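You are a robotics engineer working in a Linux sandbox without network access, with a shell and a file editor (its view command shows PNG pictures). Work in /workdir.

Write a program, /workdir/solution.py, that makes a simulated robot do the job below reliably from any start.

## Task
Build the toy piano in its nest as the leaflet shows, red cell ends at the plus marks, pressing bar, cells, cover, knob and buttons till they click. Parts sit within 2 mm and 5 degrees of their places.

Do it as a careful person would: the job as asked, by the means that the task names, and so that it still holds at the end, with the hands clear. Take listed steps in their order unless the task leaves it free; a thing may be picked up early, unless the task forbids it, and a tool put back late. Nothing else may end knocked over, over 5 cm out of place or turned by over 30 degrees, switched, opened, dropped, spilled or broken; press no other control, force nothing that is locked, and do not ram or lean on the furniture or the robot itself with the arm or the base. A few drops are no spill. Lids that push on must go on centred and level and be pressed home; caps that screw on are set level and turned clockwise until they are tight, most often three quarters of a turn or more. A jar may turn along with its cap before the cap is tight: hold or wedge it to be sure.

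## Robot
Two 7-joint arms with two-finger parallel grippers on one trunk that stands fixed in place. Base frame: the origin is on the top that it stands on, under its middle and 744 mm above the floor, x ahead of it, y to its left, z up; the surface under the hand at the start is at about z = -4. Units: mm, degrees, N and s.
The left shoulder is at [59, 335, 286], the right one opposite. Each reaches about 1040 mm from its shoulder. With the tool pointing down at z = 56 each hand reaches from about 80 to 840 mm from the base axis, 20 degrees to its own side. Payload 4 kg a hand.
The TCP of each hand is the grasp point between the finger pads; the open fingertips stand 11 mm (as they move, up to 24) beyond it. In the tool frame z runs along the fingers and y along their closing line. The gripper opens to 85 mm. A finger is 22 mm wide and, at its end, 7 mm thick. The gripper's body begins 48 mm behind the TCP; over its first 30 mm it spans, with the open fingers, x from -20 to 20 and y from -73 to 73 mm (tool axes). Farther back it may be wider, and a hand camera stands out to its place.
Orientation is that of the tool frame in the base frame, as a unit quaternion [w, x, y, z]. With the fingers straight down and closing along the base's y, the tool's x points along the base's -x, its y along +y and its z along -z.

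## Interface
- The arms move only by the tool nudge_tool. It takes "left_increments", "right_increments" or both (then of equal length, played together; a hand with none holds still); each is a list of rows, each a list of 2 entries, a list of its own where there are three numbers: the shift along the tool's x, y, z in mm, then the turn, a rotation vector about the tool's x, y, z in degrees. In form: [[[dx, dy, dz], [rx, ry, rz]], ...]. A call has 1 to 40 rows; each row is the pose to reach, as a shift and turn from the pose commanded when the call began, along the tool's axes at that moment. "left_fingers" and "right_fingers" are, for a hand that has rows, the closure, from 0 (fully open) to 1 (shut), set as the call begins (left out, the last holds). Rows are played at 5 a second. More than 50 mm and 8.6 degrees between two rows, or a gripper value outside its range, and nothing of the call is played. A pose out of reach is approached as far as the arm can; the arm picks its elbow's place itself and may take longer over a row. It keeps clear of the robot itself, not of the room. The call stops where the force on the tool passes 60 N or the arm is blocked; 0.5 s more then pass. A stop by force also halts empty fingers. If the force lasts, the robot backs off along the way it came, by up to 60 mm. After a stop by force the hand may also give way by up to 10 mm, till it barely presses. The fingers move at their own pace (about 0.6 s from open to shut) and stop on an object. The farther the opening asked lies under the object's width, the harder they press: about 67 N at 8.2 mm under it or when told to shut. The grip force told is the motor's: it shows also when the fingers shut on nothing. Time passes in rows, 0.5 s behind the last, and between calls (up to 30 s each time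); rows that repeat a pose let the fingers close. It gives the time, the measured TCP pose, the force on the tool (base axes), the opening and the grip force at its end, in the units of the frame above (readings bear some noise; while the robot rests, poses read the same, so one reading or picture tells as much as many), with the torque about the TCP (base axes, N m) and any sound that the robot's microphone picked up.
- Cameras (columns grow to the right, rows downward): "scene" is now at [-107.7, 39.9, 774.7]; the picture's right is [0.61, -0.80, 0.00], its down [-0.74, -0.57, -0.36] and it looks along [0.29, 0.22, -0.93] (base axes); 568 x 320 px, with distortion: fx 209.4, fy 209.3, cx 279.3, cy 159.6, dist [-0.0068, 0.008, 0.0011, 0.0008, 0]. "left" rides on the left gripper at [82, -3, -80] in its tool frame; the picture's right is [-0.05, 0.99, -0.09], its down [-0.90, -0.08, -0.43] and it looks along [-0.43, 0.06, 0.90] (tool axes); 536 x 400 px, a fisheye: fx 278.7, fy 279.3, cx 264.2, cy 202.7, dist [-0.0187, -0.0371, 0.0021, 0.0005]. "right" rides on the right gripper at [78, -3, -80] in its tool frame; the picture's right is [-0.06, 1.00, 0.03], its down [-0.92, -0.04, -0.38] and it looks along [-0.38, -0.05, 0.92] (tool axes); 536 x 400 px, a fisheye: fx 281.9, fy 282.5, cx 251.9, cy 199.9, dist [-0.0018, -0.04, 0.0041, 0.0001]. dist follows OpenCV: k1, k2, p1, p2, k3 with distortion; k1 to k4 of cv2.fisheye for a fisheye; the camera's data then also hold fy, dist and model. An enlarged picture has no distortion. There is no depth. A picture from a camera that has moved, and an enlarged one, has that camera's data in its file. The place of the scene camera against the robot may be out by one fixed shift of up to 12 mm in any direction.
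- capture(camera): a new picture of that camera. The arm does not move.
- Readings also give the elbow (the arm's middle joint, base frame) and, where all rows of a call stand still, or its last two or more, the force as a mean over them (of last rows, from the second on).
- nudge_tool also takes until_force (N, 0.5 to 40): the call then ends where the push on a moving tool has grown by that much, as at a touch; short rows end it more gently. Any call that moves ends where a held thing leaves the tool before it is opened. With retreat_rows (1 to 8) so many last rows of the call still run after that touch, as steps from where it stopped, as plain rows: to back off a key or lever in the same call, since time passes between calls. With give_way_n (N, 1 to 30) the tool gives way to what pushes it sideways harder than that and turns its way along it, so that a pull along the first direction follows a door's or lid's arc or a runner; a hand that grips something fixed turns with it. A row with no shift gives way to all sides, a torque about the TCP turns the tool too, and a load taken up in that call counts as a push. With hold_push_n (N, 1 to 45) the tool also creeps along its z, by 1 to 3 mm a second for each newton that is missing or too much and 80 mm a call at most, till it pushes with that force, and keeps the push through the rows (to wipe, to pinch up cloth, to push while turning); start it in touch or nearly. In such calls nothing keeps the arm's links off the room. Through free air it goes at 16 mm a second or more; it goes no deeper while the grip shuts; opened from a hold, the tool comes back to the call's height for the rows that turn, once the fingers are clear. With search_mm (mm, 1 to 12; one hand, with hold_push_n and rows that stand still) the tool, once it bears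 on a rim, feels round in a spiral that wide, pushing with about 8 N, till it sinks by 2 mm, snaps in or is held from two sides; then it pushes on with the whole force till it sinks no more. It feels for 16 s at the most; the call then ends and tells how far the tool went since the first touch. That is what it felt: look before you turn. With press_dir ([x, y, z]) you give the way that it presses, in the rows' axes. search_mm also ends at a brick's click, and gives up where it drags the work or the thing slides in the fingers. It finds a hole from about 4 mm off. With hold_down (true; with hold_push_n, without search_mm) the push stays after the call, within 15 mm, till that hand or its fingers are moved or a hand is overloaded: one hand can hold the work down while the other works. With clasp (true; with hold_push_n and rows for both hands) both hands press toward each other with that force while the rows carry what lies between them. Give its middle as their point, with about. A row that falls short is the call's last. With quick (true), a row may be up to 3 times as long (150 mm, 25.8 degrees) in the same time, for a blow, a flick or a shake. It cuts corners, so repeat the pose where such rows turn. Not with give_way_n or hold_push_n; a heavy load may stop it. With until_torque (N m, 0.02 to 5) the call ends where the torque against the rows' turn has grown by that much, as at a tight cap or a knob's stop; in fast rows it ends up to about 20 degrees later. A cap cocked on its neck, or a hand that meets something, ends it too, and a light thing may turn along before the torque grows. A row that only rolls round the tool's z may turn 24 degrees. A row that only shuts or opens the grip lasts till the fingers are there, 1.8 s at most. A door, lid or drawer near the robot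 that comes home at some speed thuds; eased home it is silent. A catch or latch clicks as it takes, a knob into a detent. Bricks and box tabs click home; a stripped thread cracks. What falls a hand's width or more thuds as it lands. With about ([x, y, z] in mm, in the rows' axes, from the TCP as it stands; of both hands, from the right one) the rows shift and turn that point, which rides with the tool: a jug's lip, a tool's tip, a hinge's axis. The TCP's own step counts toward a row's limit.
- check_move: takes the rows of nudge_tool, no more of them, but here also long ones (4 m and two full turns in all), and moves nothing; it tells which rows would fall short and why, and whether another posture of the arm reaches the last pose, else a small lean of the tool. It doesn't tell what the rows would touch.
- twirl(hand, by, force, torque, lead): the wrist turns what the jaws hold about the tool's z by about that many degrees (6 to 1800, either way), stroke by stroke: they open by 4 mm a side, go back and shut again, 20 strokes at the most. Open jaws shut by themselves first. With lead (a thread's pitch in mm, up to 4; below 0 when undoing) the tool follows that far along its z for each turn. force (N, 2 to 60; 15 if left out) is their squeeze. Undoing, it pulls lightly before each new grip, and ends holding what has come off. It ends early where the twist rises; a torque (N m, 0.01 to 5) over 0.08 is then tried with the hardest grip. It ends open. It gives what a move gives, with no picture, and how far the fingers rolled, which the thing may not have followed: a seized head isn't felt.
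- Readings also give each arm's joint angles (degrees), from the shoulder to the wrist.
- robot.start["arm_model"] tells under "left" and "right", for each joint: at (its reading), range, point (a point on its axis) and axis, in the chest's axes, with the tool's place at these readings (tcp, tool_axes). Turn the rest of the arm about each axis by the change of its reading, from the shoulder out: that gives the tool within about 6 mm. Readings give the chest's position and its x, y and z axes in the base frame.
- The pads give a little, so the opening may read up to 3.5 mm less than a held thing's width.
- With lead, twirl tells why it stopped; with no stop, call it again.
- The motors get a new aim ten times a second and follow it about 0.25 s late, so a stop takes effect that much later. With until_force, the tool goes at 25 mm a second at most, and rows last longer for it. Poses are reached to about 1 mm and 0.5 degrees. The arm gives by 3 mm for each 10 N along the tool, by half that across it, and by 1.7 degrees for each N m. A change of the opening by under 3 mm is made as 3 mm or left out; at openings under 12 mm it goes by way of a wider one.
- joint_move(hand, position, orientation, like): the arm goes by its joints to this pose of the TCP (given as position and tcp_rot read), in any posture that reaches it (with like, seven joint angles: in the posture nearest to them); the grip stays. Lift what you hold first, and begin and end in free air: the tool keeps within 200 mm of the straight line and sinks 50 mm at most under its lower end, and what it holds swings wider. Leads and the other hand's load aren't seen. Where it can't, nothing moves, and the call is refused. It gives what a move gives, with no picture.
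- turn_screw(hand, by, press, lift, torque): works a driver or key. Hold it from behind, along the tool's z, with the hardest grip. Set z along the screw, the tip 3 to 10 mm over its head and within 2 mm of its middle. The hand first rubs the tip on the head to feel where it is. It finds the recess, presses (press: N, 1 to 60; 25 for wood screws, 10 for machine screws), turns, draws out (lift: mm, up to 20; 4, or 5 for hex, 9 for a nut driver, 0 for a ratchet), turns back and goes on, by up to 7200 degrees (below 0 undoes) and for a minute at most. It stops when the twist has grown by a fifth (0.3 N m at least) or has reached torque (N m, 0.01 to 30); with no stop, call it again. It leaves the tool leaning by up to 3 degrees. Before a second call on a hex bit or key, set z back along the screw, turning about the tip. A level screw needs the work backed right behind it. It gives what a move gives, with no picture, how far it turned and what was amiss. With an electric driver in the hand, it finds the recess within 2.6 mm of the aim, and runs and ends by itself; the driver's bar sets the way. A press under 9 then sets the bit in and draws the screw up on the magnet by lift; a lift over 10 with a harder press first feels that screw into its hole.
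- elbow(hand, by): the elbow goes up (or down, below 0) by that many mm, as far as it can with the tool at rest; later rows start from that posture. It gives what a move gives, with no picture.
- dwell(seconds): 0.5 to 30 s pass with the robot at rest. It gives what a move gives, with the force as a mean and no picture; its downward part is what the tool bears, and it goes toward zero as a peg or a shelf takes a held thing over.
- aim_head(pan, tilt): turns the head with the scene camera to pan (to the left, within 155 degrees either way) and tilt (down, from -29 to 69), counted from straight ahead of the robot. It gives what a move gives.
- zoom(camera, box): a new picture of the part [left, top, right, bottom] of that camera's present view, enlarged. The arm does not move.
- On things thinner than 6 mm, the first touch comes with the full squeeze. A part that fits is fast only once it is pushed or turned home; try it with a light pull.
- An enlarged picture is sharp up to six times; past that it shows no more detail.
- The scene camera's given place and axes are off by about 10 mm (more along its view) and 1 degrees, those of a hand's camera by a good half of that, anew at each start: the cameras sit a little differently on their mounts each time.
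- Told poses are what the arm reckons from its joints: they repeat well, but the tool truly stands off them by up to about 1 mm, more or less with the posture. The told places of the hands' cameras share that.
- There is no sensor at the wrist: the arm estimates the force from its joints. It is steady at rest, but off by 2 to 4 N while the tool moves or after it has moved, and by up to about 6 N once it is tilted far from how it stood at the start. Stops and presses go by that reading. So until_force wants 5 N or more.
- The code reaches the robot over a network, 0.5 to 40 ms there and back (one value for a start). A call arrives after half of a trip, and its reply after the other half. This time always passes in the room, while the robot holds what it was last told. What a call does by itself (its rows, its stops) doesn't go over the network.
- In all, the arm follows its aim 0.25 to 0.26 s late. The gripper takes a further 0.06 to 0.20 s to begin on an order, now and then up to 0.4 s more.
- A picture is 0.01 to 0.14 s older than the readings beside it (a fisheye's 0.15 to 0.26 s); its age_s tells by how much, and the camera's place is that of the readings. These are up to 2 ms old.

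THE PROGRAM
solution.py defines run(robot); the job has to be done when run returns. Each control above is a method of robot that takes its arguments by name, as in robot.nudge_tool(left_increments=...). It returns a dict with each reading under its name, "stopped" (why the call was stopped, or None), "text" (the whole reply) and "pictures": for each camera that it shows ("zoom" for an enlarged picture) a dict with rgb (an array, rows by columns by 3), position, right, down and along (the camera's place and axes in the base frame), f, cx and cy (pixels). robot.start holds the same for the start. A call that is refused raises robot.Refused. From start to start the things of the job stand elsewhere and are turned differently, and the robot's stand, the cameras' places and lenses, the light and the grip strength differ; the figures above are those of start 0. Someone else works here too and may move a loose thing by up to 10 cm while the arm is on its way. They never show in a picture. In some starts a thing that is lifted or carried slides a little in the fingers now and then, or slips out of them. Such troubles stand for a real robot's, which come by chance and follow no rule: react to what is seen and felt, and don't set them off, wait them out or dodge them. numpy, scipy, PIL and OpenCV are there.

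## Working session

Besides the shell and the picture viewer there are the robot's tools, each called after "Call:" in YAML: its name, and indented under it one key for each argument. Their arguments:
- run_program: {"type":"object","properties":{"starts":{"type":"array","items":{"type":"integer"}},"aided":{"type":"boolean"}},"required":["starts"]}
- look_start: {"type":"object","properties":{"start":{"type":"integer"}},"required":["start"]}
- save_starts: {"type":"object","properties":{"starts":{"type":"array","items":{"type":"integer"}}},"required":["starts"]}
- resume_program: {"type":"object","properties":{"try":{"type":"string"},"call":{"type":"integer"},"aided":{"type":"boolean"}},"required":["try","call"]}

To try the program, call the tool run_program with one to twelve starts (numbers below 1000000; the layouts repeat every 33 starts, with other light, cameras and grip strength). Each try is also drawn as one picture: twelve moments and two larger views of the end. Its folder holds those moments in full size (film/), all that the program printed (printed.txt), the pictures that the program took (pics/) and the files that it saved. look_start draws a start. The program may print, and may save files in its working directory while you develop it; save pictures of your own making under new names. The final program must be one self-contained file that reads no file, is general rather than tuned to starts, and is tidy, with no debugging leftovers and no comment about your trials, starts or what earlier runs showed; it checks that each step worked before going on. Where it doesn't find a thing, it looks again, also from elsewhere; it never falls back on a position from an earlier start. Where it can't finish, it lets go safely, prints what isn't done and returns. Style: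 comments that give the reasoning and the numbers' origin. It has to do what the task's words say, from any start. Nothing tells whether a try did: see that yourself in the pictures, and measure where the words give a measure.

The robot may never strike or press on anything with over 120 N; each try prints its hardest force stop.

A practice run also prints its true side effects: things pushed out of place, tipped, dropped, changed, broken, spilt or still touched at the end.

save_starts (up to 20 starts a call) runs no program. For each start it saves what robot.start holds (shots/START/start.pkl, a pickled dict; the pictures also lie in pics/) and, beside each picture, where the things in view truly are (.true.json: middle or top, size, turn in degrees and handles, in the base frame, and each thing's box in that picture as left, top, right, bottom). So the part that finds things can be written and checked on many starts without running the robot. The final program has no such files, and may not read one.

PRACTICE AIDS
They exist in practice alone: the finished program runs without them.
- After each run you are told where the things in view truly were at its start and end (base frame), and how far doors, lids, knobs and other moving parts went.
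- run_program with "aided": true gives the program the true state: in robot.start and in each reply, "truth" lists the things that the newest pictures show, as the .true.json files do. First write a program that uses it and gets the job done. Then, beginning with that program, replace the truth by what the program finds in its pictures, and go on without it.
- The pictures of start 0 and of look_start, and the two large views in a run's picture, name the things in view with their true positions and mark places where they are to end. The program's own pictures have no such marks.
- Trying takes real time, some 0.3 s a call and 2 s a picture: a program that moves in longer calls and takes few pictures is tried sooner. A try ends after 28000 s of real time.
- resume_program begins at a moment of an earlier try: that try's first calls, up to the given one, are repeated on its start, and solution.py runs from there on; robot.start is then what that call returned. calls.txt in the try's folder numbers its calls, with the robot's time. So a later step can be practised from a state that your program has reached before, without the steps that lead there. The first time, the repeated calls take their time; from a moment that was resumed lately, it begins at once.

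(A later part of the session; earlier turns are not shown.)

```bash
cd /workdir && cat src/l_job.py
```

```text
# ---------------------------------------------------------------------------
# The job.
# ---------------------------------------------------------------------------
def from_side(wanted):
    """The cost of a camera's place, for a look from that direction."""
    return lambda arm, T, direction: np.linalg.norm(direction - wanted) + arm.effort(T) / 150


class Job:
    def __init__(self, rig, arms):
        self.rig, self.arms = rig, arms
        base = base_from_head(self.rig)
        columns = [(*arm.shoulder[:2], 63) for arm in self.arms] + [(-45, 0, 63)]
        self.room = Room(-4, base.pose @ shift(0, 235, -FLOOR_HEIGHT), columns)
        for arm, other in zip(self.arms, self.arms[::-1]):
            arm.room, arm.other = self.room, other
        # The arm that has the base at the handier distance measures it; the other one then only its own camera.
        first = min(self.arms, key=lambda arm: abs(np.linalg.norm((base.pose[:3, 3] - arm.shoulder)[:2]) - 400))
        base, redness = calibrate(first, base, (40, 40, 12, 5, 0.06), 3)
        self.room.table = base.pose[2, 3] - FLOOR_HEIGHT
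        self.room.leaflet = base.pose @ shift(0, 243, -FLOOR_HEIGHT)
        base, more = calibrate(first.other, base, (0.7, 0.7, 0.7, 0.1, 0.001), 2)
        sheet, hues = read_leaflet(self.arms)
        self.room.leaflet = flat(*sheet.pose[:2, 3], self.room.table, yaw_of(base.pose))
        self.parts = parts_list(hues, redness + more)
        self.piano = base       # the base with all that is built in so far
        self.table = Table(self.arms, base, self.parts)

    def seat(self, part, piano=None):
        piano = piano or self.piano
        pose = piano.pose @ part.seat
        pose[:3, 3] = piano.world(part.seat[:3, 3])
        return Body(part.kind.laid, pose, piano.scale)

    # Looking and planning ------------------------------------------------
    def look_from(self, body, cost):
        """A picture of the body from the cheapest place, by cost(arm, pose, the direction toward the camera)."""
        size = body.size
        places = [(arm, T, unit((T @ arm.mount)[:3, 3] - body.middle)) for arm in self.arms
                  for T in arm.outlooks(body.middle, 185 + 0.35 * size, 4 + size / 17)]
        places.sort(key=lambda place: cost(*place))
        # Where there is no way to one place, there is mostly none to its neighbours.
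        for arm, T, _ in places[:2] + places[3::4]:
            with suppress(Setback):
                arm.travel(T, WIDE)
                return arm, arm.look(around(body.middle, size / 2 + 35))
        raise Setback("no camera can get over it")

    def settle(self, part, guess, arm, view, found):
        """Takes the best of what was found for the part, or notes that it is not at the guessed place."""
        refuted = self.table.refuted[part.looks]

        def least(body):
            """Out of all attitudes, some will match half of the edges of nearly anything.

            Once it has been sought in vain a few times, a poorer match has to do. A tray's rim makes
            a poor match for a long part; but those do not roll, and are not moved by over 100 mm.
            """
            far = np.interp(apart(body, part.body), (120, 300), (0, 0.25))
            return (0.33 if not part.astray else 0.33 + far if part.kind.long else 0.57) - 0.04 * min(len(refuted), 3)

        found = [body for body in found if body.score > least(body) and self.table.loose(part, body) and self.table.could_be(part, body)]
        part.located = bool(found)
        if not found:
            refuted.append(guess)
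            if not part.astray and (part.kind.long or len(refuted) > 2):
                # It may have been knocked over, and then looks that sought it upright count for nothing.
                part.astray = True
                refuted.clear()
            self.table.look_about(arm, guess)
            raise Setback("it is not where it was thought to be")
        part.body = max(found, key=lambda body: body.score - apart(body, guess) / 300)
        self.table.note(view, part.body.middle, part.kind.size / 2)
        self.table.forget(part.body)

    def inspect(self, part, rough):
        """Looks at an upright part from above, with the hand that is likely to take it, turned about as it will be then."""
        kind = part.kind
        carry = best_carry(*(holds(self.arms, kind, kind.grips, body, TAKE_GAP, lambda T, opening: 0)
                             for body in (rough, self.seat(part))), part.failures)

        # A lamp's reflection can wash out a glossy top, so each look after a miss is from another side.
        misses = len(self.table.refuted[part.looks])
        sight = turn(X * 14 * min(misses, 1)) @ turn(Z * 137 * misses)

        def cost(arm, T, direction):
            likely = carry.manner and arm is carry.manner.arm
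            return tilt_of(sight @ toward(direction)) + (gap(T, rough.pose @ carry.take)[1] / 12 if likely else arm.effort(T) / 4 + 20)

        arm, view = self.look_from(rough, cost)
        found = spot(view, part, self.room.table, rough.scale, rough.middle, 30, [replace(rough, score=1.0)])
        self.settle(part, rough, arm, view, found)
        if kind is BAR:
            return [view, self.look_across(part, view)]
        part.body = best_fit(kind, part.body, [view], freedom(kind, 3, 5, 8), widths=(2, 1.2, 0.6, 0.3, 0.2))
        return [view]

    def look_across(self, part, above):
        """From above, the plain bar hardly shows how high its ends are, and one of them may have come off its rail."""
        across = turn(Z * yaw_of(part.body.pose))[:3, 1]
        _, view = self.look_from(part.body, from_side(unit(Z - 0.55 * across * np.sign(across @ self.piano.pose[:3, 1]))))
        part.body = racked_bar(part.body, [above, view], self.room.table)
        return view

    def examine(self, part, rough):
        """Looks at a part that may lie anyhow, from above and from both sides."""
        across = rough.pose[:3, 0 if part.kind is KEY else 1] * (1, 1, 0)
        views = []
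        for wanted in (unit(Z + 0.55 * unit(across)), unit(Z - 0.55 * unit(across)), Z):
            arm, view = self.look_from(rough, from_side(wanted))
            views.insert(0, view)
        self.settle(part, rough, arm, view, [fallen(views, part, rough, self.piano)])
        return views

    def plan(self, part, views):
        """The next carry, and the free spot where it ends if the seat is easier to get to from there.

        There is no carry for a long part that had better be slid away from the leaflet first.
        """
        kind, body = part.kind, part.body
        near, piano = part.bumps + self.table.neighbours(body), None
        if covers(self.piano, body, 20) and not kind.long:
            # In there, each millimetre counts. Found in the same pictures, part and piano share their errors.
            piano = fit(self.piano, views, (1, 1, 0.5, 0, 0, 0, 0), [body])
        else:
            near.append(self.piano)
        grips = kind.grips + (roomy_grips(kind.grips[0], body, near) if part.astray and kind in (BOARD, BAR) else [])

        def hindrance(T, *openings):
            """The fingers may stop a little short. On the piano, its model tells what is in the way better than a picture or a bump."""
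            crowd = np.sqrt(sum(crowding(raised(T, 1 + len(openings) / 2), opening, near) for opening in openings))
            if covers(self.piano, body, -15):
                return crowd * (3 if piano else 12)
            return crowd * 12 + clutter(views[0], body, T, max(openings))

        start = {}
        if tilt_of(body.pose) < 25:
            start = holds(self.arms, kind, grips, body, TAKE_GAP,
                          lambda T, opening: hindrance(T, opening) + (tightness(T, opening, piano) if piano else 0))
            start = {manner: (cost + part.slip_cost(manner.tilt), grasp) for manner, (cost, grasp) in start.items()}
        # Beside the speaker's ring, a finger's link would pass over the wall by a hair's breadth only.
        sag = shift(Z * -2.5 * (kind is SPEAKER))
        end = holds(self.arms, kind, grips, self.seat(part).carried(shift(Z * kind.drop)), LEAVE_GAP,
                    lambda T, opening: 40 * np.sqrt(crowding(sag @ T, opening, [self.piano])))
        direct = best_carry(start, end, part.failures)
        options = [(direct.cost, direct, None)]
        least = [min((cost for cost, _ in ways.values()), default=np.inf) for ways in (start, end)]
        # Each detour makes the next one dearer, the more so for a long part, which mostly goes back to its rack.
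        # The thin board is hard to get off the bare table, so it goes there only as a last resort.
        detour = DETOUR * (1 + part.detours * (3 if kind.long else 1))
        if direct.cost > sum(least) + detour and (kind is not BOARD or direct.cost > 400):
            for pose in itertools.islice(self.table.free_spots(part, np.eye(4)), 0, 200, 5):
                there = holds(self.arms, kind, grips, replace(body, pose=pose), TAKE_GAP, lambda T, opening: 0)
                first, second = best_carry(start, there, part.failures), best_carry(there, end, part.failures)
                options.append((first.cost + second.cost + detour, first, pose))
                if options[-1][0] < sum(least) + detour + 8:
                    break
        if part.astray or not start:
            pinches = between_fins(kind.pinches, body, self.piano) if kind.long and covers(self.piano, body) else kind.pinches
            pinch = best_pinch(self.arms, part, pinches, hindrance, piano)
            options.append((pinch.cost + detour + least[1], pinch, None))
        x, y, _ = apply(inv(self.room.leaflet), body.middle)
        if kind.long and abs(x) < 212 and y > -25:
            options.append((200 * (not part.failures), None, None))
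        cost, carry, pose = min(options, key=lambda option: option[0])
        if cost == np.inf:
            raise Setback("no hand can get at it")
        return carry, pose

    # Taking --------------------------------------------------------------
    def take(self, part, carry, views):
        arm, grip, kind, body = carry.manner.arm, carry.manner.grip, part.kind, part.body
        T, width = body.pose_at(grip.place[0]) @ carry.take, grip.width * body.scale
        arm.travel(raised(T, 45), width + carry.spare)
        if arm.feel(raised(T, grip.depth + 16)) > 4:
            raise Setback("the hand met something above it")
        # This last picture, at a slant, gives the height, and shows whether the part is still there.
        views = views + [arm.look(body.world(body.shape.corners() * 1.1 + np.sign(body.shape.corners()) * 10))]
        body = fit(sighted(body, views[0]), views, (1, 1, 6, 0, 0, 0, 0), search=(0, 0, span(9, 0.5), 0, 0, 0, 0))
        body = best_fit(kind, centred(body), views, freedom(kind, 1, 1, 3), [self.piano])
        if not part.astray:
            # From above alone, a part that leans on something may seem to lean the other way.
            level = replace(body, pose=flat(*body.pose[:3, 3], yaw_of(body.pose)))
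            spread = np.multiply(freedom(kind, 2, 5, min(1000 / kind.size, 15))[:6], (1, 1, 1, 1, 1, 0.3))
            body = second_opinion(kind, body, level, spread, views, freedom(kind, 1, 1, 3), [self.piano])
        body = fit(body, views[-1:], freedom(kind, 0.7, 0.2, 0.3), [self.piano], widths=(0.8, 0.5, 0.3, 0.2))
        if body.score < (0.45 if part.astray else 0.6):
            raise Setback("it does not lie as it was seen")
        part.body = body
        if part.home is None:
            part.home = flat(*body.pose[:3, 3], yaw_of(body.pose))
        T = body.pose_at(grip.place[0]) @ carry.take
        if arm.clearance(T) < -10:
            raise Setback("the hand has no room to take it that way")
        # The lower finger of a leaning hand meets the table early.
        sunk = self.room.table - apply(T, finger_points(arm.opening))[:, 2].min()
        slack = max(grip.slack, (3.5 + kind.long) * part.astray, sunk + 2)
        if arm.feel(raised(T, grip.depth + 5)) > 3 or arm.feel(T, 3) > slack:
            part.bumps.append(Body(fingertip_marks(arm.opening), arm.pose))
            raise Setback("the fingers met something beside it")
        if arm.pose[2, 3] > T[2, 3] + 0.7:
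            # Pressed on what it lies on with 10 to 15 N, the pads do not ride up over a thin part.
            arm.move(shift(Z * (-4 if kind is BOARD else -2.5)) @ arm.aim)
        try:
            arm.close_on(width, kind.squeeze)
        finally:
            if arm.opening > width + 3:
                part.bumps.append(Body(fingertip_marks(arm.opening), raised(arm.pose, 5)))
        # The pads centre it and square it up; what else the hand was off by stays.
        off = inv(T) @ arm.pose
        off = shift(off[:3, 3] * (1, 0, 1)) @ turn(rotvec(off) * Y)
        arm.load, arm.droop = Body(kind.laid, inv(carry.leave @ off), body.scale), kind.droop

    def hand_over(self, kind, giver, T, pinch, grasp):
        """The other hand takes the part in the air, from its top side."""
        taker, width = giver.other, pinch.width * giver.load.scale
        giver.travel(T)
        U = giver.pose @ giver.load.pose @ grasp
        taker.parked = False
        taker.fly(U @ shift(Z * -90), width + MEET_GAP)
        try:
            if taker.feel(U) > 3:
                raise Setback("the hands do not get close enough to each other")
            taker.close_on(width, kind.squeeze)
            taker.load, taker.droop, giver.load = replace(giver.load, pose=inv(grasp)), 2 * kind.droop, None
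        finally:
            free = giver if taker.load else taker
            free.grip(free.opening + MEET_GAP)
            free.move(free.aim @ shift(Z * -90), 12)

    def finger_on(self, part, way=0 * X):
        """Sets shut fingertips on the middle of the part's top, with a hand that can go that way from there.

        Upright, their flat ends keep it level; tilted, they bear with one corner, and may cock it.
        """
        top = part.body.world((0, part.kind.grips[0].place[1], part.kind.shape.corners()[-1, 2]))
        options = []
        for arm, heading, tilt in itertools.product(self.arms, range(0, 360, 15), (0, 3, 10, 20, 30, 40)):
            T = shift(top) @ hand_pose(heading, tilt) @ shift(min(2 * tilt, 10), 0, -fingertip(0))
            cost = tilt + 10 * max(0, 3 - arm.clearance(T, 0)) if way.any() else 10 * tilt
            options.append((cost + arm.strain(0, T, shift(Z * 70) @ T, shift(way) @ T) + arm.effort(T), arm, T))
        cost, arm, T = min(options, key=lambda option: option[0])
        if cost == np.inf:
            raise Setback("no finger can get at it")
        arm.travel(T, 0)
        arm.feel(shift(Z * 12) @ T)
        arm.feel(shift(Z * -4) @ T, 2)
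        return arm

    def slide_out(self, part):
        """Slides a long part along the leaflet's foot, where no finger fits behind it, till its middle is well beside the sheet."""
        way = self.room.leaflet[:3, 0] * (-290 - apply(inv(self.room.leaflet), part.body.middle)[0])
        # Even drawn slowly, it follows the fingers by only 90 percent.
        arm = self.finger_on(part, way / 0.9)
        arm.press(10)
        # In the shadows there, touch tells better than a picture whether a level part has really left its rack.
        if abs(part.body.pose[2, 2]) < 0.9 or apply(arm.pose, Z * fingertip(0))[2] < self.room.table + 15:
            arm.drag(way / 0.9, 10)
            part.body, part.astray = part.body.carried(shift(way)), True
        arm.move(shift(Z * 25) @ arm.aim, 8)
        part.bumps, part.failures = [], []

    # Setting down --------------------------------------------------------
    def set_aside(self, part, arm, pose):
        T = pose @ inv(arm.load.pose)
        arm.travel(T)
        if arm.feel(shift(Z * 12) @ T) > 3:
            raise Setback("something is in the way on the free spot")
        arm.feel(shift(Z * -6) @ T, 2)
        part.body, part.bumps = replace(arm.load, pose=pose), []
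        part.astray |= part.kind.long
        arm.release(TAKE_GAP)

    def put_down(self, part, arm):
        """Sets the held part on a free spot: upright if the grasp allows, else as it lay."""
        attitude = np.eye(4) if stands_up(inv(arm.load.pose)) else turn(rotvec(turn(Z * -yaw_of(part.body.pose)) @ part.body.pose))
        spots = list(itertools.islice(self.table.free_spots(part, attitude), 300))
        costs = [arm.strain(WIDE, pose @ inv(arm.load.pose), shift(Z * 90) @ pose @ inv(arm.load.pose))
                 + i / 10 + 200 * (part.kind is BOARD and i > 1) for i, pose in enumerate(spots)]
        if min(costs, default=np.inf) == np.inf:
            raise Setback("there is no free spot to set it down")
        self.set_aside(part, arm, spots[int(np.argmin(costs))])

    def measure(self, part, arm):
        """Finds the held part and the piano in the same pictures, so that the arm's own errors cancel; gives the seat."""
        kind, expected = part.kind, arm.load.carried(arm.pose)
        views = arm.look_over(expected) + [arm.look(around(self.seat(part).middle, 75))]
        expected = replace(expected, pivot=inv(arm.load.pose) @ shift(Z * 20))
        doubt, widths = (2, 0.5, 1, 1, 3, 0 if kind.repeat == ROUND else 1, 0), (0.8, 0.5, 0.3, 0.2)
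        load = best_fit(kind, expected, views, doubt, widths=widths, search=(span(4, 0.5), 0, span(2, 0.5), 0, span(3, 0.5), 0, 0))
        # It may have slid or swung in the plane of the pads.
        load = second_opinion(kind, load, load, (6, 0, 4, 0, 8, 0), views, doubt)
        if load.score < 0.4:
            raise Setback("it does not sit in the fingers as it was taken")
        arm.load = load.carried(inv(arm.pose))
        return self.seat(part, fit(self.piano, views, (0.7, 0.7, 0.5, 0.1, 0.1, 0.15, 0), [load], widths=widths))

    def lined_up(self, part, arm):
        """Whether the held part is right over its seat: it sinks just as well where it has slid off beside its pins."""
        seat = self.measure(part, arm)
        load = arm.load.carried(arm.pose)
        return part.kind.misfit(load, seat.carried(shift(Z * (load.pose - seat.pose)[2, 3]))) < 3

    def insert(self, part, arm):
        """Lowers the held part onto its pins or into its rim by feel, presses it if it should click, and lets go."""
        kind, seat = part.kind, self.seat(part)

        def target(height):
            return shift(Z * height) @ seat.pose @ inv(arm.load.pose)

        def jammed():
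            return arm.pose[2, 3] > target(max(kind.drop + 1.5, kind.entry - 3.5))[2, 3]

        if kind.long:
            carry_askew(arm, target(kind.entry + 20))
        arm.travel(target(kind.entry + 20))
        arm.move(target(kind.entry + 20), 12)
        seat = self.measure(part, arm)
        for attempt in range(3):
            arm.feel(target(kind.entry + 4))
            seat = self.measure(part, arm)
            arm.move(target(kind.entry + 2))
            arm.feel(target(kind.drop or -1.5), 2)
            if not jammed():
                break
            if attempt:
                arm.press(10, search_mm=3)
                if self.rig.clicked or not jammed() and self.lined_up(part, arm):
                    break
            arm.ease()
            arm.feel(shift(Z * (target(kind.entry + 4) - arm.aim)[2, 3]) @ arm.aim)
        else:
            raise Setback("it jams above its seat")
        if kind.clicks:
            # Pushed harder than they squeeze, the pads would slide down the part.
            with suppress(Setback):
                arm.press_till_click(min(float(arm.read("grip_force")) + 6, 45))
        arm.release(LEAVE_GAP)

    def check_seat(self, part, arm, proud):
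        """Looks whether the part lies on its seat, or up to that far above it. One picture tells the height to 2 mm."""
        arm.move(arm.aloft(arm.aim))
        arm.grip(70)
        seat = self.seat(part)
        views, widths = arm.look_over(seat), (0.8, 0.5, 0.3, 0.2)
        piano = fit(self.piano, views, (0.7, 0.7, 0.5, 0.1, 0.1, 0.15, 0), [seat], widths=widths)
        seat = self.seat(part, piano)
        refit = partial(best_fit, BAR) if part.kind is BAR else fit
        part.body = refit(centred(seat), views, freedom(part.kind, 1, 1, 2), [piano],
                          search=(span(2, 0.5), span(2, 0.5), np.arange(-1, proud + 3, 0.5), 0, 0, 0, 0))
        height = np.clip((part.body.pose - seat.pose)[2, 3], 0, proud)
        if part.body.score < 0.6 or part.kind.misfit(part.body, seat.carried(shift(Z * height))) > 3 + proud / 4:
            part.astray = True
            raise Setback("it has come to lie off its seat")

    def press_home(self, part):
        """Presses on the part till it clicks."""
        arm = self.finger_on(part)
        arm.press_till_click(50)
        arm.ease()
        arm.move(shift(Z * 25) @ arm.aim, 8)
        if not self.rig.clicked:
            if part.kind is BAR and part.astray:
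                # It looks the same from below, but clicks only the right way up.
                part.body = turned(part.body, DOWN)
            part.astray = True
            raise Setback("it does not click")

    # One part after the other --------------------------------------------
    def advance(self, part):
        """Takes the part once, and brings it to its seat or to a better place."""
        self.table.tune(part)
        rough = part.body
        if not part.located:
            rough, part.bumps = self.table.next_sighting(part), []
            part.body = part.body or rough
        views = (self.examine if part.astray else self.inspect)(part, rough)
        # What has merely fallen onto its seat is lifted and set down properly.
        if not (part.kind.clicks or part.dropped) and part.kind.misfit(part.body, self.seat(part)) < 2.5:
            part.seated = True
            return
        carry, aside = self.plan(part, views)
        if carry is None:
            return self.slide_out(part)
        arm = carry.manner.arm
        part.failures.append(carry.manner)
        part.dropped = False
        self.take(part, carry, views)
        part.detours += isinstance(carry.manner.grip, Pinch) or aside is not None
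        if isinstance(carry.manner.grip, Pinch):
            if not stands_up(carry.leave) and (place := meeting(arm, part.kind)):
                self.hand_over(part.kind, arm, *place)
                arm = arm.other
            self.put_down(part, arm)
        elif aside is not None:
            self.set_aside(part, arm, aside)
        else:
            self.insert(part, arm)
            if not part.kind.clicks:
                self.check_seat(part, arm, 0)
            elif not self.rig.clicked:
                self.check_seat(part, arm, 4)
                self.press_home(part)
            part.seated = True
        part.failures.pop()

    def let_go(self, part):
        """Leaves both hands empty and clear, whatever went wrong."""
        for arm in sorted(self.arms, key=lambda arm: arm.load is not None):
            if arm.load and arm.holding:
                with suppress(Setback):
                    arm.ease()
                    self.put_down(part, arm)
            if arm.load and arm.holding:
                with suppress(Setback):
                    arm.feel(shift(Z * (self.room.table - arm.aim[2, 3])) @ arm.aim, 10)
            if arm.load:
                last = arm.load.carried(arm.pose)
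                part.body = Body(last.shape, flat(*last.pose[:2, 3], self.room.table + 20, yaw_of(last.pose)), last.scale)
                part.astray, part.bumps = True, []
                part.dropped = (last.pose - self.seat(part).pose)[2, 3] > 30
            if arm.load or arm.aloft(arm.pose)[2, 3] > arm.pose[2, 3] + 10:
                arm.release(LEAVE_GAP)

    def install(self, part):
        setbacks, self.rig.clicked = 0, False
        for _ in range(16):
            try:
                self.advance(part)
            except Setback as setback:
                print(f"{part.name}: {setback}")
                with suppress(Setback):
                    self.let_go(part)
                setbacks += 1
                part.astray |= setbacks > 4
                # Pulling at a part that has clicked home would lift the piano out of its nest.
                part.seated = part.kind.clicks and self.rig.clicked
            if part.seated:
                shape = self.piano.shape.joined(part.kind.laid, part.seat[:3, 3])
                self.piano = replace(self.piano, shape=shape)
                self.room.tallest = max(self.room.tallest, self.piano.world(shape.corners())[:, 2].max() - self.room.table)
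                return
        raise Lost(f"the {part.name} could not be fitted")

    def misplaced(self):
        """Of the parts that still show, the names of those that a last look does not find on their seats."""
        arm, view = self.look_from(self.piano, from_side(Z))
        piano = fit(self.piano, [view], (2, 2, 0.5, 0, 0, 0.5, 0), search=(span(3, 0.5), span(3, 0.5), 0, 0, 0, 0, 0))
        seats = {part: self.seat(part, piano) for part in self.parts if part.kind in (KEY, COVER, KNOB, BUTTON)}
        for part, seat in seats.items():
            others = [other for other in seats.values() if other is not seat]
            body = fit(centred(seat), [arm.look(around(seat.middle, seat.size / 2))], freedom(part.kind, 1, 0, 1), others)
            if body.score < 0.55 or part.kind.misfit(body, seat) > 2:
                yield part.name

    def build(self):
        while self.table.unseen.mean() > 0.1 and self.table.survey(1):
            pass
        try:
            for part in self.parts:
                self.install(part)
            doubtful = ", ".join(self.misplaced())
            print(f"All parts are fitted, but these do not look right: {doubtful}." if doubtful else "The piano is built.")
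        except Setback as setback:
            print(f"All parts are fitted, but there was no last look: {setback}.")
        except Lost as loss:
            print(f"Stopped, as {loss}. Not fitted: {', '.join(part.name for part in self.parts if not part.seated)}.")
        for arm in self.arms:
            with suppress(Setback):
                arm.park()


def run(robot):
    rig = Rig(robot)
    arms = [Arm(rig, side) for side in ("left", "right")]
    for _ in range(3):
        try:
            return Job(rig, arms).build()
        except Setback as setback:
            print(f"Setting up: {setback}")
    print("Nothing is built.")
```

```bash
cd /workdir && cat src/i_find.py src/j_plan.py
```

```text
# ---------------------------------------------------------------------------
# Spotting the parts in a picture of the table.
# ---------------------------------------------------------------------------
def colouring(kind, hue):
    """The kind's colours (a hue, "dark", "grey" or "light"), each with the solids that have it."""
    solids = kind.shape.solids()
    if kind is CELL:
        red, black = Shape(), Shape()
        red.drum((7.9, 0, 0), 7.13, 16.1, axis=0)
        black.drum((-25.2, 0, 0), 7.13, 33.1, axis=0)
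        return [(HUES["red"], red.solids()), ("dark", black.solids())]
    if kind is SPEAKER:
        # Its glossy top shows anything from black to light grey.
        return [("grey", solids)]
    return [({BOARD: 152, STRIP: "dark", BAR: "dark", COVER: "light"}.get(kind, hue), solids)]


def outlines(view, kind, hue, table, scale, middle, reach):
    """Places within reach of the middle where that kind's silhouette fits the colours of the view."""
    level = table + kind.rest
    size = np.ptp(kind.shape.corners(), axis=0)
    if kind is SPEAKER:
        rings = Plan(view, level + size[2], middle, reach + size[0], 1).rings(size[0] / 2 * scale, 6)
        return [Body(kind.shape, shift(*place, level), scale, score ** 2) for place, score in rings]
    plan = Plan(view, level + 4, middle, reach + size.max() / 2, 2 if size.max() > 80 else 1.2)
    colours = colouring(kind, hue)
    extent = np.array(plan.valid.shape[::-1]) * plan.cell
    regions = [(plan.origin + extent / 2, extent.max() / 2, 8)]
    if not isinstance(colours[0][0], str):
        # Only around patches of its colour, unless one is so large (the base, the nest) that it may be joined to that.
        patches = (plan.lay(view.tint(colours[0][0])) > 0.5) & plan.valid
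        _, _, stats, middles = cv2.connectedComponentsWithStats(patches.astype(np.uint8))
        share = stats[1:, cv2.CC_STAT_AREA] * plan.cell ** 2 / (size[0] * size[1])
        regions = [(*regions[0][:2], 3)] * int(kind is KEY and any(share > 1.5)) + [
            (plan.origin + place * plan.cell, min(0.7 * size.max(), 75), 1) for place in middles[1:][(share > 0.15) & (share < 3)]]
    if not regions:
        return []
    layers = [(plan.sources(view.darkness() * (1 if colour == "dark" else -1), 0.06) if isinstance(colour, str)
               else plan.sources(view.tint(colour), 0.08), solids) for colour, solids in colours]
    # From one turn to the next, the far end moves by about 4 mm.
    yaws = [0] if kind.repeat == ROUND else np.arange(0, 180 if kind is COVER else kind.repeat, 500 / size.max())
    found = [body for place, leeway, count in regions
             for body in match_outline(plan, layers, Body(kind.shape, shift(*place, level), scale), leeway, yaws, count)]
    return found + [replace(body, pose=body.pose @ flat(0, 2, 0, 180)) for body in found if kind is COVER]


def purity(view, kind, hue, body):
    """From 0 to 1, how far the body's silhouette has the kind's colours and a band around it has not."""
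    px = view.f / view.project(body.middle)[1]
    result = 1.0
    for colour, solids in colouring(kind, hue):
        mask = view.silhouette([body.world(corners) for corners in solids])
        depth, distance = (cv2.distanceTransform(m, cv2.DIST_L2, 3) / px for m in (mask, 1 - mask))
        inside, band = (depth > 2) & view.open, (distance > 2.5) & (distance < 5) & view.open
        if inside.sum() < 8 or band.sum() < 8:
            return 0.0
        if colour == "grey":
            result *= np.mean(view.chroma()[inside] < 0.5)
        elif isinstance(colour, str):
            shade = view.darkness() * (1 if colour == "dark" else -1)
            coloured = view.chroma() > 0.5
            unlike = (shade < np.percentile(shade[inside], 30) - 0.1) | coloured
            # Rubber or a glossy cell may be of much the same grey as the table.
            result *= max(unlike[band].mean(), 0.6 * (colour == "dark")) * (1 - coloured[inside].mean())
        else:
            tint = view.tint(colour)
            result *= tint[inside].mean() * max(0.0, 1 - 2 * tint[band].mean())
    return float(result)


def hue_of(view, body, part):
    """The mean hue of those of a key's pixels that have about the part's. Overexposed, orange turns yellow."""
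    if part.kind is KEY:
        weights = view.silhouette([body.world(corners) for corners in body.shape.solids()]) * view.tint(part.hue)
        weights = weights * np.where(view.smooth.max(2) < 245, 1, 0.02)
        return part.hue + np.sum(weights * wrap(view.hsv[..., 0] - part.hue)) / (weights.sum() + 1)
    return None


def freedom(kind, across, up, angle):
    """Doubts for a fit, without the turn that a round part does not show."""
    return across, across, up, angle * (kind is not CELL), angle, angle * (kind.repeat != ROUND), 0


def best_fit(kind, body, views, doubt, others=(), **options):
    """Like fit; for the plain bar, slid to where its ends are; for the limp strip, with the bend that suits it best."""
    if kind is BAR:
        rough = fit(body, views, doubt, others, **options)
        # Its shadow makes it seem rolled by up to 9 degrees where it lies flat.
        roll = (np.degrees(np.arctan2(*rough.pose[2, 1:3])) + 45) % 90 - 45
        if abs(roll) < 10:
            rough, doubt = turned(rough, turn(X * -roll)), np.multiply(doubt, (1, 1, 1, 0, 1, 1, 1))
        # Its sides match anywhere along it, so only its ends and holes count here.
        ends = [fit(Body(body.shape.crosswise(0.05), rough.pose @ shift(X * x), rough.scale), views,
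                    (0.7, 0.3, 0, 0, 0, 0, 0), others, widths=(0.5, 0.3, 0.2)) for x in span(10, 1)]
        best = max(ends, key=lambda end: (end.score - 0.4) * end.count - 0.5 * gap(end.pose, body.pose)[0])
        return fit(replace(rough, pose=best.pose), views, doubt, others, widths=(0.5, 0.3, 0.2))
    if kind is not STRIP:
        return fit(body, views, doubt, others, **options)

    @cache
    def bent(curl):
        return fit(replace(body, shape=strip_shape(curl)), views, doubt, others, **options)

    curl = max(range(-30, 16, 5), key=lambda curl: bent(curl).score)
    return max((bent(curl + more) for more in range(-2, 3)), key=lambda found: found.score)


def second_opinion(kind, body, start, spread, views, doubt, others=()):
    """A poor fit may have caught on the wrong edges; a wider search from the start replaces it if that is clearly better."""
    if body.score > 0.85:
        return body
    other = best_fit(kind, shaken(start, views, spread), views, doubt, others, widths=(0.8, 0.5, 0.3, 0.2))
    return other if other.score > body.score + 0.04 else body


def pinned_down(kind, body, view):
    """The body fitted to one view, from a place good to 3 mm across the line of sight.

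    Its height stays, and its scale takes up the error in that.
    """
    swing = 0 if kind.repeat == ROUND else min(np.degrees(6 / kind.size), 9)
    lean = min(600 / kind.size, 10)
    doubt, widths = (5, 5, 0, lean * (kind is not CELL), lean, swing, 0.03), (1.2, 0.8, 0.5, 0.3, 0.2)
    found = [fit(centred(body), [view], doubt, widths=widths,
                 search=(span(3, 1), span(3, 1), 0, 0, 0, np.unique(swing * span(1, 0.25)), 0))]
    if kind.long:
        slid = fit(replace(found[0], shape=body.shape.crosswise(0.85)), [view], (30, 0, 0, 0, 0, 0, 0.03), widths=(0.8, 0.5),
                   search=(span(35, 0.5), 0, 0, 0, 0, 0, span(0.03, 0.005)))
        found = [fit(centred(rough), [view], doubt, widths=widths[1:])
                 for rough in (replace(slid, shape=body.shape), between_ends(body, view))]
    found = [replace(body, score=body.score * marks_found(kind, body, [view], (0.5, 0.5, 0, 0, 0, 0, 0))) for body in found]
    return max(found, key=lambda body: body.score)


def between_ends(body, view):
    """The long body with each end sought by itself: the shadow beside it can mislead by its whole width."""
    edges, half = visible_edges(body, view), body.shape.rows[:, 0].max()
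    x = edges.points[:, 0] / half
    slopes = np.stack([view.project(body.world(edges.points + axis))[0] - edges.uv for axis in (X, Y)], axis=-1)
    grid = np.dstack(np.meshgrid(span(36, 0.75), span(21, 0.75)))
    ends = []
    for chosen in (x < -0.85, x > 0.85):
        end = replace(edges, uv=edges.uv[chosen], normal=edges.normal[chosen], mm_per_px=edges.mm_per_px[chosen])
        scores = closeness(end, slopes[chosen] @ grid.reshape(-1, 2).T, 0.8).sum(0).reshape(grid.shape[:2])
        ends.append([grid[row, column] for (column, row), _ in peaks_of(np.float32(scores), 25, 4)])
    pairs = np.array([(a, b) for a, b in itertools.product(*ends)])
    moves = pairs.mean(1).T + x[:, None, None] * (pairs[:, 1] - pairs[:, 0]).T / 2
    scores = (1 + 3 * (np.abs(x) > 0.85)) @ closeness(edges, slopes @ moves, 0.8) * (np.ptp(pairs[..., 0], axis=1) < 0.08 * half)
    a, b = (body.world((side * half + dx, dy, 0)) for side, (dx, dy) in zip((-1, 1), pairs[np.argmax(scores)]))
    return replace(body, pose=flat(*(a + b) / 2, np.degrees(np.arctan2(*(b - a)[1::-1]))), scale=np.linalg.norm(b - a) / 2 / half)


def marks_found(kind, body, views, doubt, others=()):
    """Any long shadow has two straight sides; the ends, holes, pads and domes of both halves tell a long part."""
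    result = 1.0
    if kind.long:
        marks = body.shape.crosswise(0.05)
        for half in (marks.only(marks.rows[:, 0] < 0), marks.only(marks.rows[:, 0] > 0)):
            shown = max(np.mean(view.sees(body.world(half.rows[:, :3]))) for view in views)
            found = fit(replace(body, shape=half), views, doubt, others, widths=(doubt[0], 0.4, 0.2))
            result *= shown * found.score + (1 - shown) * 0.55
    return result


def spot(view, part, table, scale, middle, reach, hints=()):
    """The things in the view that look like that part; true ones score 0.4 or more."""
    found, kind = [], part.kind
    for rough in outlines(view, kind, part.hue, table + 12 * part.astray, scale, middle, reach) + list(hints):
        if rough.score > 0.25 and view.sees(rough.middle[None])[0]:
            body = pinned_down(kind, rough, view)
            if part.astray and body.score < 0.55:
                # A part that has fallen may lie on any face, so its colour and rough outline have to do.
                body = replace(rough, score=0.45 + 0.2 * body.score)
            likeness = min(rough.score / 0.65, 1) * purity(view, kind, part.hue, body)
            score = body.score * likeness ** (0.5 if kind.long or part.astray else 1)
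            if score > 0.2:
                found.append(replace(body, score=score, scale=scale, hue=hue_of(view, body, part)))
    return found


def racked_bar(rough, views, table):
    """The bar, from a view from above and a slanting one. Each of its ends is on its rail, or has come off it onto the table."""
    found, sight = [], rough.middle - views[0].eye
    for height, pitch in ((BAR.rest, 0), (8, 4), (8, -4), (0, 0)):
        origin = rough.pose[:3, 3] + sight * (table + height - rough.pose[2, 3]) / sight[2]
        body = replace(rough, pose=flat(*origin, yaw_of(rough.pose)) @ turn(Y * pitch))
        body = fit(sighted(body, views[0]), views, (0, 1, 2, 0, 1, 0.5, 0), widths=(0.8, 0.5, 0.3),
                   search=(0, span(3, 0.5), span(4, 0.5), 0, span(1.5, 0.25), span(1, 0.25), 0))
        found.append(best_fit(BAR, centred(body), views, freedom(BAR, 1, 1, 1), widths=(0.5, 0.3, 0.2)))
    return max(found, key=lambda body: body.score * marks_found(BAR, body, views, (0.5, 0.5, 0, 0, 0, 0, 0)))


def attitudes(kind):
    """Turns from standing upright to the ways in which a fallen part may lie."""
    if kind.repeat == ROUND:
        return [np.eye(4), DOWN] + [turn(Z * yaw) @ turn(X * tilt) for yaw in range(0, 360, 30) for tilt in (40, 90, 140)]
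    # A cell looks the same all round, and the bar the same from below.
    rolls = {CELL: [0], COVER: [0], BAR: range(-60, 120, 30)}.get(kind, range(0, 360, 30))
    return [turn((Y if kind is KEY else X) * roll) for roll in rolls]


def fallen(views, part, guess, piano):
    """The part, lying anyhow within some 40 mm of the guess, from views from several sides."""
    kind = part.kind
    level = guess.pose[2, 3] - kind.rest
    roughs = [(rough.score * (0.1 + purity(view, kind, part.hue, rough)), rough, view) for view in views
              for rough in outlines(view, kind, part.hue, level, guess.scale, guess.middle, 30) if apart(rough, guess) < 70]
    roughs = sorted(roughs, key=lambda rough: -rough[0])[:4] + [(0, guess, views[0])]
    swing = min(1000 / kind.size, 15)
    spread = np.array([4 + 10 * kind.long, 4, 10, 10, 15 if kind is KEY else swing, swing / 2])

    def sought(body, view, heading, share):
        """The least sure direction is the line of sight."""
        axes = shift(body.middle) @ toward(view.eye - body.middle) @ turn(Z * heading)
        return shaken(replace(body, pivot=inv(body.pose) @ axes, shape=kind.laid), views, spread * share)

    def refined(bodies, refit):
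        return [refit(centred(body), views, freedom(kind, 2, 2, 8), [piano]) for body in bodies]

    def on_top(body):
        """A dark gap between two things matches best where the part would be sunk in the table."""
        lowest = body.world(np.vstack(body.shape.solids()))[:, 2].min() - (piano.pose[2, 3] - FLOOR_HEIGHT)
        return np.interp(lowest, (-12, -4), (0.4, 1))

    def merit(body):
        """A wrong face may match as well as the right one, but with fewer edges."""
        colour = np.mean([purity(view, kind, part.hue, body) for view in views])
        return (body.score * on_top(body) - 0.45) * np.sqrt(body.count) * min(colour + 0.05, 0.4)

    found = [sought(turned(rough, attitude), view, yaw_of(rough.pose), 1)
             for (_, rough, view), attitude in itertools.product(roughs, attitudes(kind))]
    found.sort(key=lambda body: -body.score)
    found = sorted(refined([guess] + found[:35], fit), key=merit, reverse=True)[:6]
    # A pose that suits one view may still be off along that view's line of sight.
    found += refined([sought(body, view, yaw_of(body.pose), 0.5) for body in found[:3] for view in views], fit)
    found = refined(sorted(found, key=merit, reverse=True)[:8], partial(best_fit, kind))
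    body, marks = max(((body, marks_found(kind, body, views, (1.5, 1.5, 3, 5, 3, 1, 0), [piano])) for body in found),
                      key=lambda pair: merit(pair[0]) * pair[1])
    if kind is CELL:
        body.pose = body.pose @ turn(X * -np.degrees(np.arctan2(body.pose[2, 1], body.pose[2, 2])))
    if kind is BAR and body.pose[:3, 2] @ guess.pose[:3, 2] < -0.5:
        body = turned(body, DOWN)
    colour = max(purity(view, kind, part.hue, body) for view in views)
    # A pose that is mostly hidden has few edges to miss.
    shown = body.count / sum(len(visible_edges(body, view).index) + 1 for view in views)
    score = body.score * marks * on_top(body) * min(colour / 0.3, 1) * min(shown / 0.5, 1)
    return replace(body, score=score, hue=hue_of(views[0], body, part))


# ---------------------------------------------------------------------------
# Choosing the hand and the grasp.
# ---------------------------------------------------------------------------
TAKE_GAP, LEAVE_GAP = 8.0, 3.5      # how much wider than a part the fingers stand to take it and to let it go
MEET_GAP = 20.0                     # and to take it from the other hand
DETOUR = 45                         # the cost of setting a part down on the way and taking it anew


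@cache
def grasp_pose(grip, scale, heading, tilt):
    """The TCP in the part's frame. The hand tilts about its closing line, so the pads stay flat on the part."""
    x, up = (a.ravel() for a in np.meshgrid(span(11, 0.25), np.arange(0, 30, 0.25)))
    pad = np.column_stack([x, 0 * x, fingertip(grip.width * scale) - up])
    rounded = np.hypot(np.maximum(np.abs(x) - 8, 0), np.maximum(3 - up, 0)) <= 3
    pad = apply(hand_pose(heading, tilt), pad[rounded])
    lift = grip.tips * scale - pad[:, 2].min()
    touch = pad[pad[:, 2] + lift < grip.top * scale].mean(0)
    return shift(*(np.array(grip.place) * scale - touch[:2]), lift) @ hand_pose(heading, tilt)


def finger_points(opening):
    """Points all over the last 30 mm of both fingers: the pads, and the links behind them."""
    x, y, up = (a.ravel() for a in np.meshgrid(np.linspace(-1, 1, 14), span(1, 0.2), (0, 4, 7.5, 12.5, 18, 24, 30)))
    pads = np.column_stack([10 * x, np.copysign(opening / 2, y) + 6.6 * y, fingertip(opening) - up])
    links = pads * (0.8, 1, 1) + np.outer(y * np.interp(up, (7.5, 12.5), (4.7, 6.6)), Y)
    return np.vstack([pads, links[up > 7]])


def fingertip_marks(opening):
    """Two slabs just beyond the fingertips, to stand for whatever they have run into."""
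    marks = Shape()
    for y in (-opening / 2 - 6.6, opening / 2):
        marks.box((-8, y, fingertip(opening) - 1), (8, y + 6.6, fingertip(opening) + 3), edges=False)
    return marks


def crowding(T, opening, obstacles):
    """How many of the fingers' points lie in or under these bodies."""
    points = apply(T, finger_points(opening))
    return sum(body.shape.hides(body.local(points), body.local(T[:3, 3] + 1e4 * Z), 0.2).sum() for body in obstacles)


@lru_cache(32)
def finger_skin(opening):
    """Points 1.2 mm apart on both fingers: the pads with their rounded corners, the links, and the knuckles' undersides."""
    x, y, up = np.meshgrid(span(19.2, 1.2), np.arange(0, 17, 1.1), np.arange(0, 41, 1.2))
    pad = (np.hypot(np.maximum(np.abs(x) - 8, 0), np.maximum(3 - up, 0)) < 3.1) & (y < 6.7)
    link = (np.abs(x) < 8.5) & (up > 7) & (y < np.interp(up, (7.5, 12.5), (11.3, 13.3)))
    solid = pad | link | (up > 40)
    skin = solid & ~binary_erosion(solid)
    return np.vstack([np.stack([x, g * (opening / 2 + y), fingertip(opening) - up], axis=-1)[skin] for g in (-1, 1)])


@lru_cache(1)
def reliefs(shape):
    """The shape's heights within 160 mm of its origin, in cells of 0.25 mm, with its outlines grown by 0, 0.5, 1 and 1.5 mm."""
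    heights = np.full((1280, 1280), -99, np.float32)
    for corners in sorted(shape.solids(), key=lambda corners: corners[:, 2].max()):
        cv2.fillConvexPoly(heights, cv2.convexHull(np.int32(corners[:, :2] * 4 + 640.5)), corners[:, 2].max())
    return np.dstack([cv2.dilate(heights, cv2.getStructuringElement(cv2.MORPH_ELLIPSE, (size, size))) for size in (1, 5, 9, 13)])


def tightness(T, opening, piano):
    """A cost for the odds that the piano stops the fingers 1.5 to 3.5 mm short of T. They miss their aim by some 0.7 mm."""
    points = apply(inv(piano.pose) @ T, finger_skin(opening)) / piano.scale
    x, y = np.clip(points[:, :2] * 4 + 640.5, 0, 1279).astype(int).T
    short = (reliefs(piano.shape)[y, x] - points[:, 2:]).max(0)
    return np.interp(short, (1.5, 3.5), (0, 1)) @ (150, 60, 25, 10) + 4 * max(short[0], 0)


def clutter(view, body, T, opening):
    """A cost for the edges that the view shows beside the body, where the fingertips would come down.

    A few millimetres of a cradle outweigh a detour. The edges beside a long part are mostly those of its rack, well below it.
    """
    tip = fingertip(opening)
    profile = ((11.5, -3, 0), (11.5, 7.5, 0), (11.5, -3, 8), (11.5, 7.5, 8), (8.5, 11.5, 8))
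    prints = [apply(T, [(a * x, g * (opening / 2 + y), tip - z) for a in (-1, 1) for x, y, z in profile]) for g in (-1, 1)]
    px = view.f / view.project(body.middle)[1]
    own = view.silhouette([body.world(corners) for corners in body.shape.solids()])
    own = cv2.dilate(own, np.ones((int(3 * px) | 1,) * 2))
    steps, details = (np.count_nonzero(edges & (view.silhouette(prints) > own)) / px for edges in (view.steps, view.details))
    return min(1.5 * steps + 22 * np.sqrt(details), 30 if body.size > 150 else 200)


@dataclass(frozen=True)
class Manner:
    """How a part sits in a hand."""
    arm: Arm
    grip: object        # a Grip or a Pinch
    heading: int
    tilt: int


def roomy_grips(grip, body, obstacles):
    """The grip moved along the body to where the fingers have most room: between two fins, they have 1 mm to spare."""
    grips = [replace(grip, place=(grip.place[0] + x, 0), cost=abs(x) / 3) for x in span(14, 1)]
    found = []
    for tilt, yaw in itertools.product((0, 13), (0, 180)):
        crowds = [crowding(raised(body.pose @ turn(Z * yaw) @ grasp_pose(other, body.scale, 0, tilt), 3),
                           grip.width * body.scale + TAKE_GAP, obstacles) + other.cost for other in grips]
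        found.append(grips[2 + np.argmin(np.convolve(crowds, (1, 2, 3, 2, 1), "valid"))])
    return found


def holds(arms, kind, grips, body, spare, hindrance):
    """The ways to hold the body, as {manner: (cost, grasp)}, each at its best turn within the part's symmetry.

    A cost of 10 is about as bad as a tilt of 20 degrees. hindrance(T, opening) gives the cost of what is in the way.
    """
    found = {}
    for grip, back, tilt in itertools.product(dict.fromkeys(grips), (0, 180), (0, 13, -13, 20, -20, 30, 40, 50)):
        if back and kind.repeat < 360:
            continue
        opening = grip.width * body.scale + spare
        for yaw in range(0, 360, kind.repeat):
            grasp = turn(Z * yaw) @ grasp_pose(grip, body.scale, grip.heading + back, tilt)
            T = body.pose @ grasp
            strains = {arm: arm.strain(opening, T, shift(Z * 70) @ T) for arm in arms}
            if min(strains.values()) < np.inf:
                # Tilted backward, the camera comes low and sees the part at a glancing angle.
                cost = grip.cost + max(tilt ** 2 / 40, -1.5 * tilt) + hindrance(T, opening)
                for arm, strain in strains.items():
                    manner = Manner(arm, grip, grip.heading + back, tilt)
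                    if cost + strain < found.get(manner, [np.inf])[0]:
                        found[manner] = (cost + strain, grasp)
    return found


@dataclass
class Carry:
    """One hand takes a part with one grasp and sets it down with another that the part's symmetry makes alike."""
    cost: float
    manner: Manner
    take: np.ndarray
    leave: np.ndarray
    spare: float = TAKE_GAP


def best_carry(start, end, failures):
    """The cheapest manner that both sets of holds share; one that has failed costs more each time, and so does its arm."""
    carries = [Carry(start[manner][0] + end[manner][0] + sum(20 * (other == manner) + 8 * (other.arm is manner.arm) for other in failures),
                     manner, start[manner][1], end[manner][1]) for manner in start if manner in end]
    return min(carries, key=lambda carry: carry.cost, default=Carry(np.inf, None, None, None))


def pinch_poses(pinch, body, tilts):
    """Costs, sides, tilts and poses of the TCP for that pinch. The pads square up a part that sits 24 degrees askew."""
    frame = body.pose_at(pinch.place[0])
    line = frame[:3, :3] @ pinch.line
    heading, slope = np.degrees([np.arctan2(line[1], line[0]), np.arcsin(np.clip(line[2], -1, 1))])
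    for side, tilt, askew in itertools.product((90, -90), tilts, span(24, 8)):
        lean = slope - askew * np.copysign(1, slope)
        # Leaning more than the part does is a last resort, to keep off a wall.
        excess = max(0, -8 - askew, askew - np.clip(abs(slope), 8, 16))
        # Leaning farther, the knuckles would come down to the height of the base's pins.
        if abs(lean) < 36:
            yield (lean ** 2 / 30 + tilt ** 2 / 60 + 1.3 * abs(askew) + 12 * excess + abs(pinch.place[0]) / 2, side, tilt,
                   shift(apply(frame, np.array(pinch.place) * body.scale)) @ turn(unit(np.cross(line, Z)) * lean)
                   @ hand_pose(heading + side, tilt) @ shift(Z * (pinch.reach - fingertip(pinch.width))))


def stands_up(grasp):
    """Whether the hand can set the part upright on the table with this grasp."""
    return grasp[2, 2] < -0.6 and abs(grasp[2, 1]) < 0.45


def between_fins(pinches, body, piano):
    """The pinches of a long part that lies on the base, slid so that every other one is between two fins."""
    slide = round((body.local(piano.world((KEY_X[4], -45, 0)))[0] + 7) % 14 - 7)
    return [replace(pinch, place=(pinch.place[0] + slide, *pinch.place[1:])) for pinch in pinches]


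def threaded(pinch, T, piano):
    """The cost, pose and spare opening that get the fingers in between the piano's parts best, for that pinch at about T."""
    options, width = [], pinch.width * piano.scale
    for slide in span(pinch.play, 1):
        U = T @ shift(X * slide)
        shut = tightness(U, width, piano)
        options += [(max(shut, tightness(U, width + spare, piano)) + 1.5 * abs(slide) + 3 * (TAKE_GAP - spare), U, spare)
                    for spare in (TAKE_GAP, TAKE_GAP / 2)]
    return min(options, key=lambda option: option[0])


def best_pinch(arms, part, pinches, hindrance, piano=None):
    """How to pick up a part that lies anyhow, in or at the piano if that is given.

    hindrance(T, *openings) gives the cost of what else is in the way.
    """
    best = Carry(np.inf, None, None, None)
    poses = [(pinch, *pose) for pinch in pinches for pose in pinch_poses(pinch, part.body, (0, 20, 45))]
    for pinch, cost, side, tilt, T in sorted(poses, key=lambda pose: pose[1]):
        if cost > best.cost:
            break
        tight, T, spare = threaded(pinch, T, piano) if piano else (0, T, TAKE_GAP)
        width, grasp = pinch.width * part.body.scale, inv(part.body.pose_at(pinch.place[0])) @ T
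        cost += tight + hindrance(T, width, width + spare) + DETOUR * (not stands_up(grasp)) + part.slip_cost(tilt)
        for arm in arms:
            manner = Manner(arm, pinch, side, tilt)
            failed = sum(other.grip == pinch for other in part.failures) + part.failures.count(manner)
            carry = Carry(cost + arm.strain(width + spare, T, raised(T, 70)) + 15 * failed, manner, grasp, grasp, spare)
            best = min(best, carry, key=lambda carry: carry.cost)
    return best


def carry_askew(arm, T):
    """Brings a long part to above T, turned by 30 degrees on the way, unless it has to turn farther anyhow.

    Should it fall, it then comes to lie across the base's walls and rail, not in a groove too narrow for the fingers.
    """
    here, there = arm.aloft(arm.aim), arm.aloft(T)
    ways = [(0, [])]
    for yaw, share in itertools.product((30, -30, 20, -20), (0, 0.1, 0.2)):
        poses = [U @ arm.load.pose @ turn(Z * yaw) @ inv(arm.load.pose) for U in (blend(here, there, share), there)]
        poses = [U for U in poses if arm.strain(arm.opening, U) < 40 and arm.clearance(U, load=arm.load) > 10]
        if gap(here, there)[1] < 90:
            ways.append((50 * share + sum(arm.strain(arm.opening, U) - 40 - 2 * abs(yaw) for U in poses), poses))
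    for U in min(ways, key=lambda way: way[0])[1]:
        arm.travel(U)


def meeting(giver, kind):
    """Where the hands can meet in the air so that the other one takes the load from its top side.

    Gives the giver's pose, the taker's pinch and its grasp, or None.
    """
    taker, load = giver.other, giver.load
    own, grasps = giver.balls(np.eye(4)), []
    for pinch in kind.pinches:
        for cost, _, _, grasp in pinch_poses(pinch, Body(kind.laid, np.eye(4), load.scale), (0, 20)):
            balls = taker.balls(load.pose @ grasp, pinch.width + MEET_GAP)
            room = np.min(np.linalg.norm(own[:, None, :3] - balls[:, :3], axis=2) - own[:, 3:] - balls[:, 3])
            if room > 5:
                grasps.append((cost + 3 * max(0, 15 - room) + gap(load.pose @ grasp, np.eye(4))[0] / 2, pinch, grasp))
    options = [(np.inf, None)]
    places = [(280, 0), (360, 0), (440, 0), (360, 120), (360, -120)]
    for (cost, pinch, grasp), place, lean, spin in itertools.product(
            sorted(grasps, key=lambda option: option[0])[:6], places, (45, 70, 90), range(0, 360, 30)):
        T = shift(*place, giver.room.table + 200) @ turn(X * -giver.sign * lean) @ hand_pose(spin, 0)
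        U = T @ load.pose @ grasp
        # Each hand comes from its own side. The limp strip must not stand on end.
        if U[1, 2] * giver.sign > 0.4 and U[2, 2] < 0.3:
            for arm, V in ((giver, T), (taker, U)):
                drawn_back = V @ shift(Z * -90)
                cost += arm.strain(WIDE, V, drawn_back) + 3 * max(0, 50 - arm.clearance(drawn_back, WIDE))
            options.append((cost + 100 * kind.long * abs((T @ load.pose)[2, 0]), (T, pinch, grasp)))
    return min(options, key=lambda option: option[0])[1]
```

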